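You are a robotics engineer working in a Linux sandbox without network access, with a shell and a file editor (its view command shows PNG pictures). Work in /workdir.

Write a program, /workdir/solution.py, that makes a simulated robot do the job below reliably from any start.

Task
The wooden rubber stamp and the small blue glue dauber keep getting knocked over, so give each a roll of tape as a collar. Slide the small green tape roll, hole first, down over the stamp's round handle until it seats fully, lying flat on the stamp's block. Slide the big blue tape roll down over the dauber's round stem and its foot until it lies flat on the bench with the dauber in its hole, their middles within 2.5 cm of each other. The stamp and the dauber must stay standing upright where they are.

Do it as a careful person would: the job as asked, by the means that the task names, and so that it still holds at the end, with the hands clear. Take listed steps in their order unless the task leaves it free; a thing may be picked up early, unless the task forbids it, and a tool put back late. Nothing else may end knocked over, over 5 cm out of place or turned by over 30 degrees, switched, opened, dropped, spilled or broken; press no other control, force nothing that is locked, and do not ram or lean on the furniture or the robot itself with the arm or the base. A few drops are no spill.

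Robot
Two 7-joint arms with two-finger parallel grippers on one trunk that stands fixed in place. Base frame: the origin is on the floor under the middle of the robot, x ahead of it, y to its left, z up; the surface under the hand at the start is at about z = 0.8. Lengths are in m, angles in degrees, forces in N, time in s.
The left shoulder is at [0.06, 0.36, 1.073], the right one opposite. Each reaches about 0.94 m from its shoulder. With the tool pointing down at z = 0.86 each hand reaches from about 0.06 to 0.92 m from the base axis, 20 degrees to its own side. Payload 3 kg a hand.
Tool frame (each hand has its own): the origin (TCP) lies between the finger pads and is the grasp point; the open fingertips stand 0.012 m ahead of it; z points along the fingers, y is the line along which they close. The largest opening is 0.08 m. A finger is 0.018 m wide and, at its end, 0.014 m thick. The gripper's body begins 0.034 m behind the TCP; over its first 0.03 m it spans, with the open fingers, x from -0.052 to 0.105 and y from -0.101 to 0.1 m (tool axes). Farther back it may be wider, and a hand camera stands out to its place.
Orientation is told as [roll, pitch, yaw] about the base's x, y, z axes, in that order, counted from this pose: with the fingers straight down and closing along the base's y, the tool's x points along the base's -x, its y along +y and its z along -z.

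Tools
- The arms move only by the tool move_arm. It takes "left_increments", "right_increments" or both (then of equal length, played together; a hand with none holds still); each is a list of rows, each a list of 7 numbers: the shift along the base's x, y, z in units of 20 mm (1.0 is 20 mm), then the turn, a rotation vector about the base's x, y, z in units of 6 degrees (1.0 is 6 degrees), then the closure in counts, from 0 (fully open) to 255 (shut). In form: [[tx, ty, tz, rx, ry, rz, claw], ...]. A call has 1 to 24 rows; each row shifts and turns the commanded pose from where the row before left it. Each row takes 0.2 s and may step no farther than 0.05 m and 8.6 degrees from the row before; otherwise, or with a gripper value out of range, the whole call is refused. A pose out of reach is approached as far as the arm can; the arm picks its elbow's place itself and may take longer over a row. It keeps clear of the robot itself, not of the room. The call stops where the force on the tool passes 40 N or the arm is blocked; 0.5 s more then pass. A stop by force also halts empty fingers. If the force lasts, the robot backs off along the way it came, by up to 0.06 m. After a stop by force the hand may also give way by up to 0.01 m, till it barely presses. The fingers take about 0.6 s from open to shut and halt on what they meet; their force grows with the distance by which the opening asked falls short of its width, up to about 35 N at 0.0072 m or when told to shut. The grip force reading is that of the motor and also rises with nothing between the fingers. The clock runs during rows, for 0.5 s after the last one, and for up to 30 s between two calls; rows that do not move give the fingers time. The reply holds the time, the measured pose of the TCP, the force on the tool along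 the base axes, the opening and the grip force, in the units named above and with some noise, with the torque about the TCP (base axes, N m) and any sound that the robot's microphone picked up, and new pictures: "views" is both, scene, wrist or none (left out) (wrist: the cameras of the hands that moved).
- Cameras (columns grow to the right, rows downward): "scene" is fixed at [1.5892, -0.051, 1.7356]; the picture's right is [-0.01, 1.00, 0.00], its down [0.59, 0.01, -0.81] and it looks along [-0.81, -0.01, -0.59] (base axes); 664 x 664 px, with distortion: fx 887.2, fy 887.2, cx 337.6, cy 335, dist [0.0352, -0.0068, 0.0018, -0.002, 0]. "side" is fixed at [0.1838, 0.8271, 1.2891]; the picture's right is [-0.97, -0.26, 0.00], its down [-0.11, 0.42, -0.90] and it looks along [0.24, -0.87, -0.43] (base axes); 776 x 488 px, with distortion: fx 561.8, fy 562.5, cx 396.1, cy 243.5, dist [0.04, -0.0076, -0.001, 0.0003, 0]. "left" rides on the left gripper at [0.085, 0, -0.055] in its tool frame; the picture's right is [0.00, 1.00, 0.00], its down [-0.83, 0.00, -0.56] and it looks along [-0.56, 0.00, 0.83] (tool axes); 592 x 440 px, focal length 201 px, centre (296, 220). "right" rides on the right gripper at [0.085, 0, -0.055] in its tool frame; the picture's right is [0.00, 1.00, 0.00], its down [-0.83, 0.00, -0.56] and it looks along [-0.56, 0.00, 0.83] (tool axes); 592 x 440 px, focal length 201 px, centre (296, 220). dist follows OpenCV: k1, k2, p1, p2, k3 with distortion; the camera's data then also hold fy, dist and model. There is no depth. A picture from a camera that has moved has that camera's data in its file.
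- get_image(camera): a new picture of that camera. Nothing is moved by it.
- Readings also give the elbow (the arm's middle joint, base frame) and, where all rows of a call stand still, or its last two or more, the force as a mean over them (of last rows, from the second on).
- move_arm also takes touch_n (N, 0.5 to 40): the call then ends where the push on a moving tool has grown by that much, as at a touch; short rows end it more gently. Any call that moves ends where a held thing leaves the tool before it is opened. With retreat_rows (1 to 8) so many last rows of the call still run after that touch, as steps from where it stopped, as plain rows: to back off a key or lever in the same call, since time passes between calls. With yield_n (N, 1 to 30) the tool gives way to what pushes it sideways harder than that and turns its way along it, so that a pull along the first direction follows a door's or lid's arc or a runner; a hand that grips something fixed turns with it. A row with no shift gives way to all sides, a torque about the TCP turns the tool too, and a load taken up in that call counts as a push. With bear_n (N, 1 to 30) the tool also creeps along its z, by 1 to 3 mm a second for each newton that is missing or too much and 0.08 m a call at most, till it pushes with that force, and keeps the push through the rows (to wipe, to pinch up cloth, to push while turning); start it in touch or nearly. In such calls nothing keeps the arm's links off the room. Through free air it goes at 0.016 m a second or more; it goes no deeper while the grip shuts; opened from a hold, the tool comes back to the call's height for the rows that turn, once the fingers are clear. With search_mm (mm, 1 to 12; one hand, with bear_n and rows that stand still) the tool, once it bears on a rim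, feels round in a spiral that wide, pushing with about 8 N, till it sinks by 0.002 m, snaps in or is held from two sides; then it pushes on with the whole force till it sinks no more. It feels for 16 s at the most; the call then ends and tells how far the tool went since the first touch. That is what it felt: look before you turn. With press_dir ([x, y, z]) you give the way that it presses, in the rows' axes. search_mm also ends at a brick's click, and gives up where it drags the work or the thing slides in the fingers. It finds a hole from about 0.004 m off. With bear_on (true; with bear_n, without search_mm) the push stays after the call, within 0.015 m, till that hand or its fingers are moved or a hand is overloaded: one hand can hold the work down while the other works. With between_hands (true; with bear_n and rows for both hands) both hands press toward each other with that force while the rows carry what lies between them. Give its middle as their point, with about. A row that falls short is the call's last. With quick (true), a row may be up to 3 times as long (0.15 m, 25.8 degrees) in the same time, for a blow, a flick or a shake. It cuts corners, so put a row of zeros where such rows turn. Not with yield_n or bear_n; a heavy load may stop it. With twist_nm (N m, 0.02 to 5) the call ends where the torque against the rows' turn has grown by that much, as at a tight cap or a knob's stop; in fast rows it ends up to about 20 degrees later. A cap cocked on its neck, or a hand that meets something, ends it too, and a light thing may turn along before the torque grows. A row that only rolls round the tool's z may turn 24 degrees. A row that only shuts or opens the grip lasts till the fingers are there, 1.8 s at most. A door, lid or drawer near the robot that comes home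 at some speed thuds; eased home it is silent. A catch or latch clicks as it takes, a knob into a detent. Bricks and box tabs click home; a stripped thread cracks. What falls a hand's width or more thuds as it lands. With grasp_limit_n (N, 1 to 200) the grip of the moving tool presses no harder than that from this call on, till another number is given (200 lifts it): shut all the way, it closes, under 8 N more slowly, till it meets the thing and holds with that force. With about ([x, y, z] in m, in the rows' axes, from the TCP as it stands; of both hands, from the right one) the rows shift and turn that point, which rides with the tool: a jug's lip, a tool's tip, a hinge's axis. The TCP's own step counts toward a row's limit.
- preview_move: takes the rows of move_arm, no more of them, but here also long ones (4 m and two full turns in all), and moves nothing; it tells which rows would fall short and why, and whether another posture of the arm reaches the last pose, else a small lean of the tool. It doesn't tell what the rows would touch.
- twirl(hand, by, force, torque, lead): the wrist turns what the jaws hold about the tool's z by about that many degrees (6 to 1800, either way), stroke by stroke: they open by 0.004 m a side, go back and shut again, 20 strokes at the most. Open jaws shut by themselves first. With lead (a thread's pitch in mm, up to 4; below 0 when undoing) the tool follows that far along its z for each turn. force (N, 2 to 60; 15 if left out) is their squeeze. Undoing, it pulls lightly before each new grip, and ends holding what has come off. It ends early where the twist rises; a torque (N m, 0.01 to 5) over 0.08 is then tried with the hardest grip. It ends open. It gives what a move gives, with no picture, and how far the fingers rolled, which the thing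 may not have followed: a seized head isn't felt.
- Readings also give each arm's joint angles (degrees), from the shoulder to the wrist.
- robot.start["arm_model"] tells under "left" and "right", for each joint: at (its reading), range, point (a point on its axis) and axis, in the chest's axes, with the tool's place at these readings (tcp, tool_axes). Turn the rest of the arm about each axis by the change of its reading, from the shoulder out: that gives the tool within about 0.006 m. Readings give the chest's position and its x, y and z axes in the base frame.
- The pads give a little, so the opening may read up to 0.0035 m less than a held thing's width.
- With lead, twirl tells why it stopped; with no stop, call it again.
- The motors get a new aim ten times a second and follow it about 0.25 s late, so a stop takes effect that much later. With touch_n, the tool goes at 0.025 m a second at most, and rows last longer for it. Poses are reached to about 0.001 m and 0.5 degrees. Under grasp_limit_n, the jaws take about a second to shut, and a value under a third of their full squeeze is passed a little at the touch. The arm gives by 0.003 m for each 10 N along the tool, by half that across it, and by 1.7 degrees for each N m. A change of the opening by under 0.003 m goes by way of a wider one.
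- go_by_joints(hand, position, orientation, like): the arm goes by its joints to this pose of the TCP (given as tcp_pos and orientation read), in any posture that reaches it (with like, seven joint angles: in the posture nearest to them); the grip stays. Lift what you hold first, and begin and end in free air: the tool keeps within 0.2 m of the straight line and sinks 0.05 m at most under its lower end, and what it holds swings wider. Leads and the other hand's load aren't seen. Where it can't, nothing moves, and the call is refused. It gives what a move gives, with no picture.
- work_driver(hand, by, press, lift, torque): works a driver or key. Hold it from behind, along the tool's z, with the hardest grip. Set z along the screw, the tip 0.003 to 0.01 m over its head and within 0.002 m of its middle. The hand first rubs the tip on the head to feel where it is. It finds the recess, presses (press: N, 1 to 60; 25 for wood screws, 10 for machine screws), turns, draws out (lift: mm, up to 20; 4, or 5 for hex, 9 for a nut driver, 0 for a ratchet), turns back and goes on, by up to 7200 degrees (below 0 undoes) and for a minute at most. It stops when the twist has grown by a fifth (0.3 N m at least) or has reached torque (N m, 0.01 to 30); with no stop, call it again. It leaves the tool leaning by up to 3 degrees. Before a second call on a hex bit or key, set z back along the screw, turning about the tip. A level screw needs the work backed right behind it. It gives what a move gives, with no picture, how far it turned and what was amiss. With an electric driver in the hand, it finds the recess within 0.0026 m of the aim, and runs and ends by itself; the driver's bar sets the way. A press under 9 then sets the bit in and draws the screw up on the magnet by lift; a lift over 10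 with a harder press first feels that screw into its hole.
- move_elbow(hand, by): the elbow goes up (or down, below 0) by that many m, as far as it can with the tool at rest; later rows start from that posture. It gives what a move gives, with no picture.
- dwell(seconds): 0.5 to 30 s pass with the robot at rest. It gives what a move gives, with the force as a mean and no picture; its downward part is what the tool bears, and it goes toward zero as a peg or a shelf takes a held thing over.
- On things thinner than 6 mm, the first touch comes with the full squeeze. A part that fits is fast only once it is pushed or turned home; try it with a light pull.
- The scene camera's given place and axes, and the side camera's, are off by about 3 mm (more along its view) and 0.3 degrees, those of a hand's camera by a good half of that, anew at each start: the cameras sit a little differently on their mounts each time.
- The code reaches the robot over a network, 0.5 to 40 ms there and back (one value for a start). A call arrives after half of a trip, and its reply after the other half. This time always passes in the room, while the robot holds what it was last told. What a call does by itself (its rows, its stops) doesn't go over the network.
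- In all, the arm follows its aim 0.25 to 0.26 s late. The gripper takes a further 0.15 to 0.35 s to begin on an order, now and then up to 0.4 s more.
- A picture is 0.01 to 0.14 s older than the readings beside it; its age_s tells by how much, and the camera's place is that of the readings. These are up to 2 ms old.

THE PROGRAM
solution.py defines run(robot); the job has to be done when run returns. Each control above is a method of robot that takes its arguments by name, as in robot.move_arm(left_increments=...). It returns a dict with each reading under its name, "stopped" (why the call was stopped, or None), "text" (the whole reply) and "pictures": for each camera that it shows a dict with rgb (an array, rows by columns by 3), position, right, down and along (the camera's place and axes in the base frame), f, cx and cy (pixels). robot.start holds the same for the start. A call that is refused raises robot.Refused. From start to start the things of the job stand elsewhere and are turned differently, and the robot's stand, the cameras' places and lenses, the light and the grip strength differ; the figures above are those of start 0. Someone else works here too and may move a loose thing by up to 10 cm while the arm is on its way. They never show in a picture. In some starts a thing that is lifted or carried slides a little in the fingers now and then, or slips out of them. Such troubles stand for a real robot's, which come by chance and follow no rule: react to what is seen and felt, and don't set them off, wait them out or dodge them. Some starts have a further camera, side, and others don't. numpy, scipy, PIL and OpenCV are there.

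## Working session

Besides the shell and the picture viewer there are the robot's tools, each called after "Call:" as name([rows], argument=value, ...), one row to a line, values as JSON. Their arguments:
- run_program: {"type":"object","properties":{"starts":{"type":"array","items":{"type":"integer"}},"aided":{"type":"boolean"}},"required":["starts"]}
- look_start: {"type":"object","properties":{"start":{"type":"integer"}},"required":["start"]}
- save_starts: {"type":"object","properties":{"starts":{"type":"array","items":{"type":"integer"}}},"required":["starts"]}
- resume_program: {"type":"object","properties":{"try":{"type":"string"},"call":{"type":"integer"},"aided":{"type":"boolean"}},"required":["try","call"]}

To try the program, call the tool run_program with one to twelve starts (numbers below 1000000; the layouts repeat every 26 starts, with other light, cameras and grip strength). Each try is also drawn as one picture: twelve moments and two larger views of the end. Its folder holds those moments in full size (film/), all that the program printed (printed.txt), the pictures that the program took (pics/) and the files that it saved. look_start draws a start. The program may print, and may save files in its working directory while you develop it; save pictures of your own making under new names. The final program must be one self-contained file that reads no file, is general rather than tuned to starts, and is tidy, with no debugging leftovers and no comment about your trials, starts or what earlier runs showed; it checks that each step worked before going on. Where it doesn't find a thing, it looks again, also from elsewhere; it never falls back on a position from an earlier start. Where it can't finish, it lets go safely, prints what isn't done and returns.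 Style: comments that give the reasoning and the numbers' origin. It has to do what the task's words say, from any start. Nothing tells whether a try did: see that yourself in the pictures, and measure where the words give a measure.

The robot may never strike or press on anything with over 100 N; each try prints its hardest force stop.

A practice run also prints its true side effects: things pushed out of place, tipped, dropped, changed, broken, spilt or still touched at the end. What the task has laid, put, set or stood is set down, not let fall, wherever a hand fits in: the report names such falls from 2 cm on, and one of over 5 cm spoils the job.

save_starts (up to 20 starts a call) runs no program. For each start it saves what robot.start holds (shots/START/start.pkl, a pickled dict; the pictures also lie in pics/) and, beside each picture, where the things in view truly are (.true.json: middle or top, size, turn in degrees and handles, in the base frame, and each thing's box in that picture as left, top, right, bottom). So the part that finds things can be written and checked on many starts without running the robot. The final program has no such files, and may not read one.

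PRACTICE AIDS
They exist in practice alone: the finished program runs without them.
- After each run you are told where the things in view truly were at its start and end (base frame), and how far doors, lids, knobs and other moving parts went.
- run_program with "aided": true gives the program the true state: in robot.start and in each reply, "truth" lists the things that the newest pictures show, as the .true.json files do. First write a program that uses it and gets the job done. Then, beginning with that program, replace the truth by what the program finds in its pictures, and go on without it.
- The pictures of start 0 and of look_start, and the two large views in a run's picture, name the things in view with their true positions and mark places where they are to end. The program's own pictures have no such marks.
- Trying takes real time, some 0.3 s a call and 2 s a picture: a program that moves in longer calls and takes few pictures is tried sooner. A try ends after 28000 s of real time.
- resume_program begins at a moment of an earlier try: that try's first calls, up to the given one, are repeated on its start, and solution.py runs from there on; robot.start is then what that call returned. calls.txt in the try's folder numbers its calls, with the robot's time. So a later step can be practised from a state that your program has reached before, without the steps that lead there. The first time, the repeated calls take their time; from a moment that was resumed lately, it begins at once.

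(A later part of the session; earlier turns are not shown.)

View /workdir/dev/s.jpg

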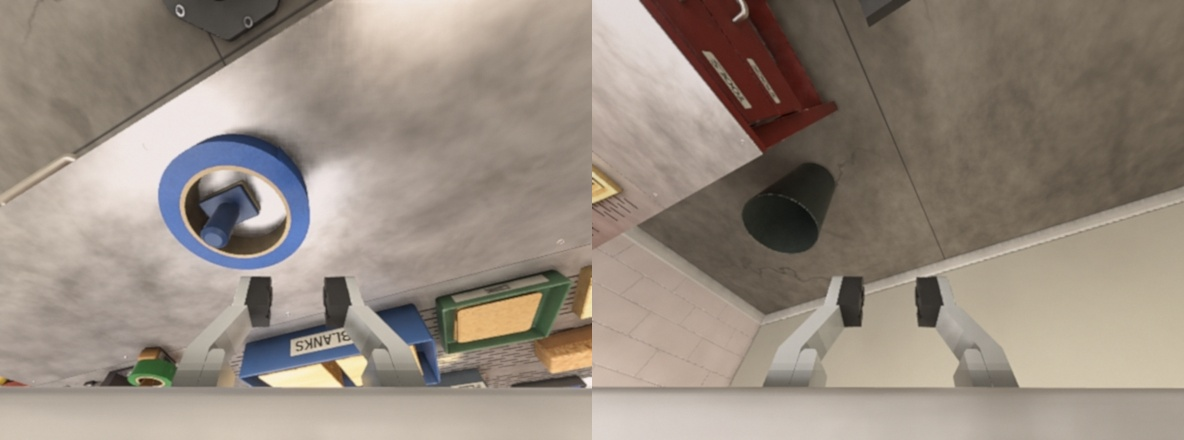

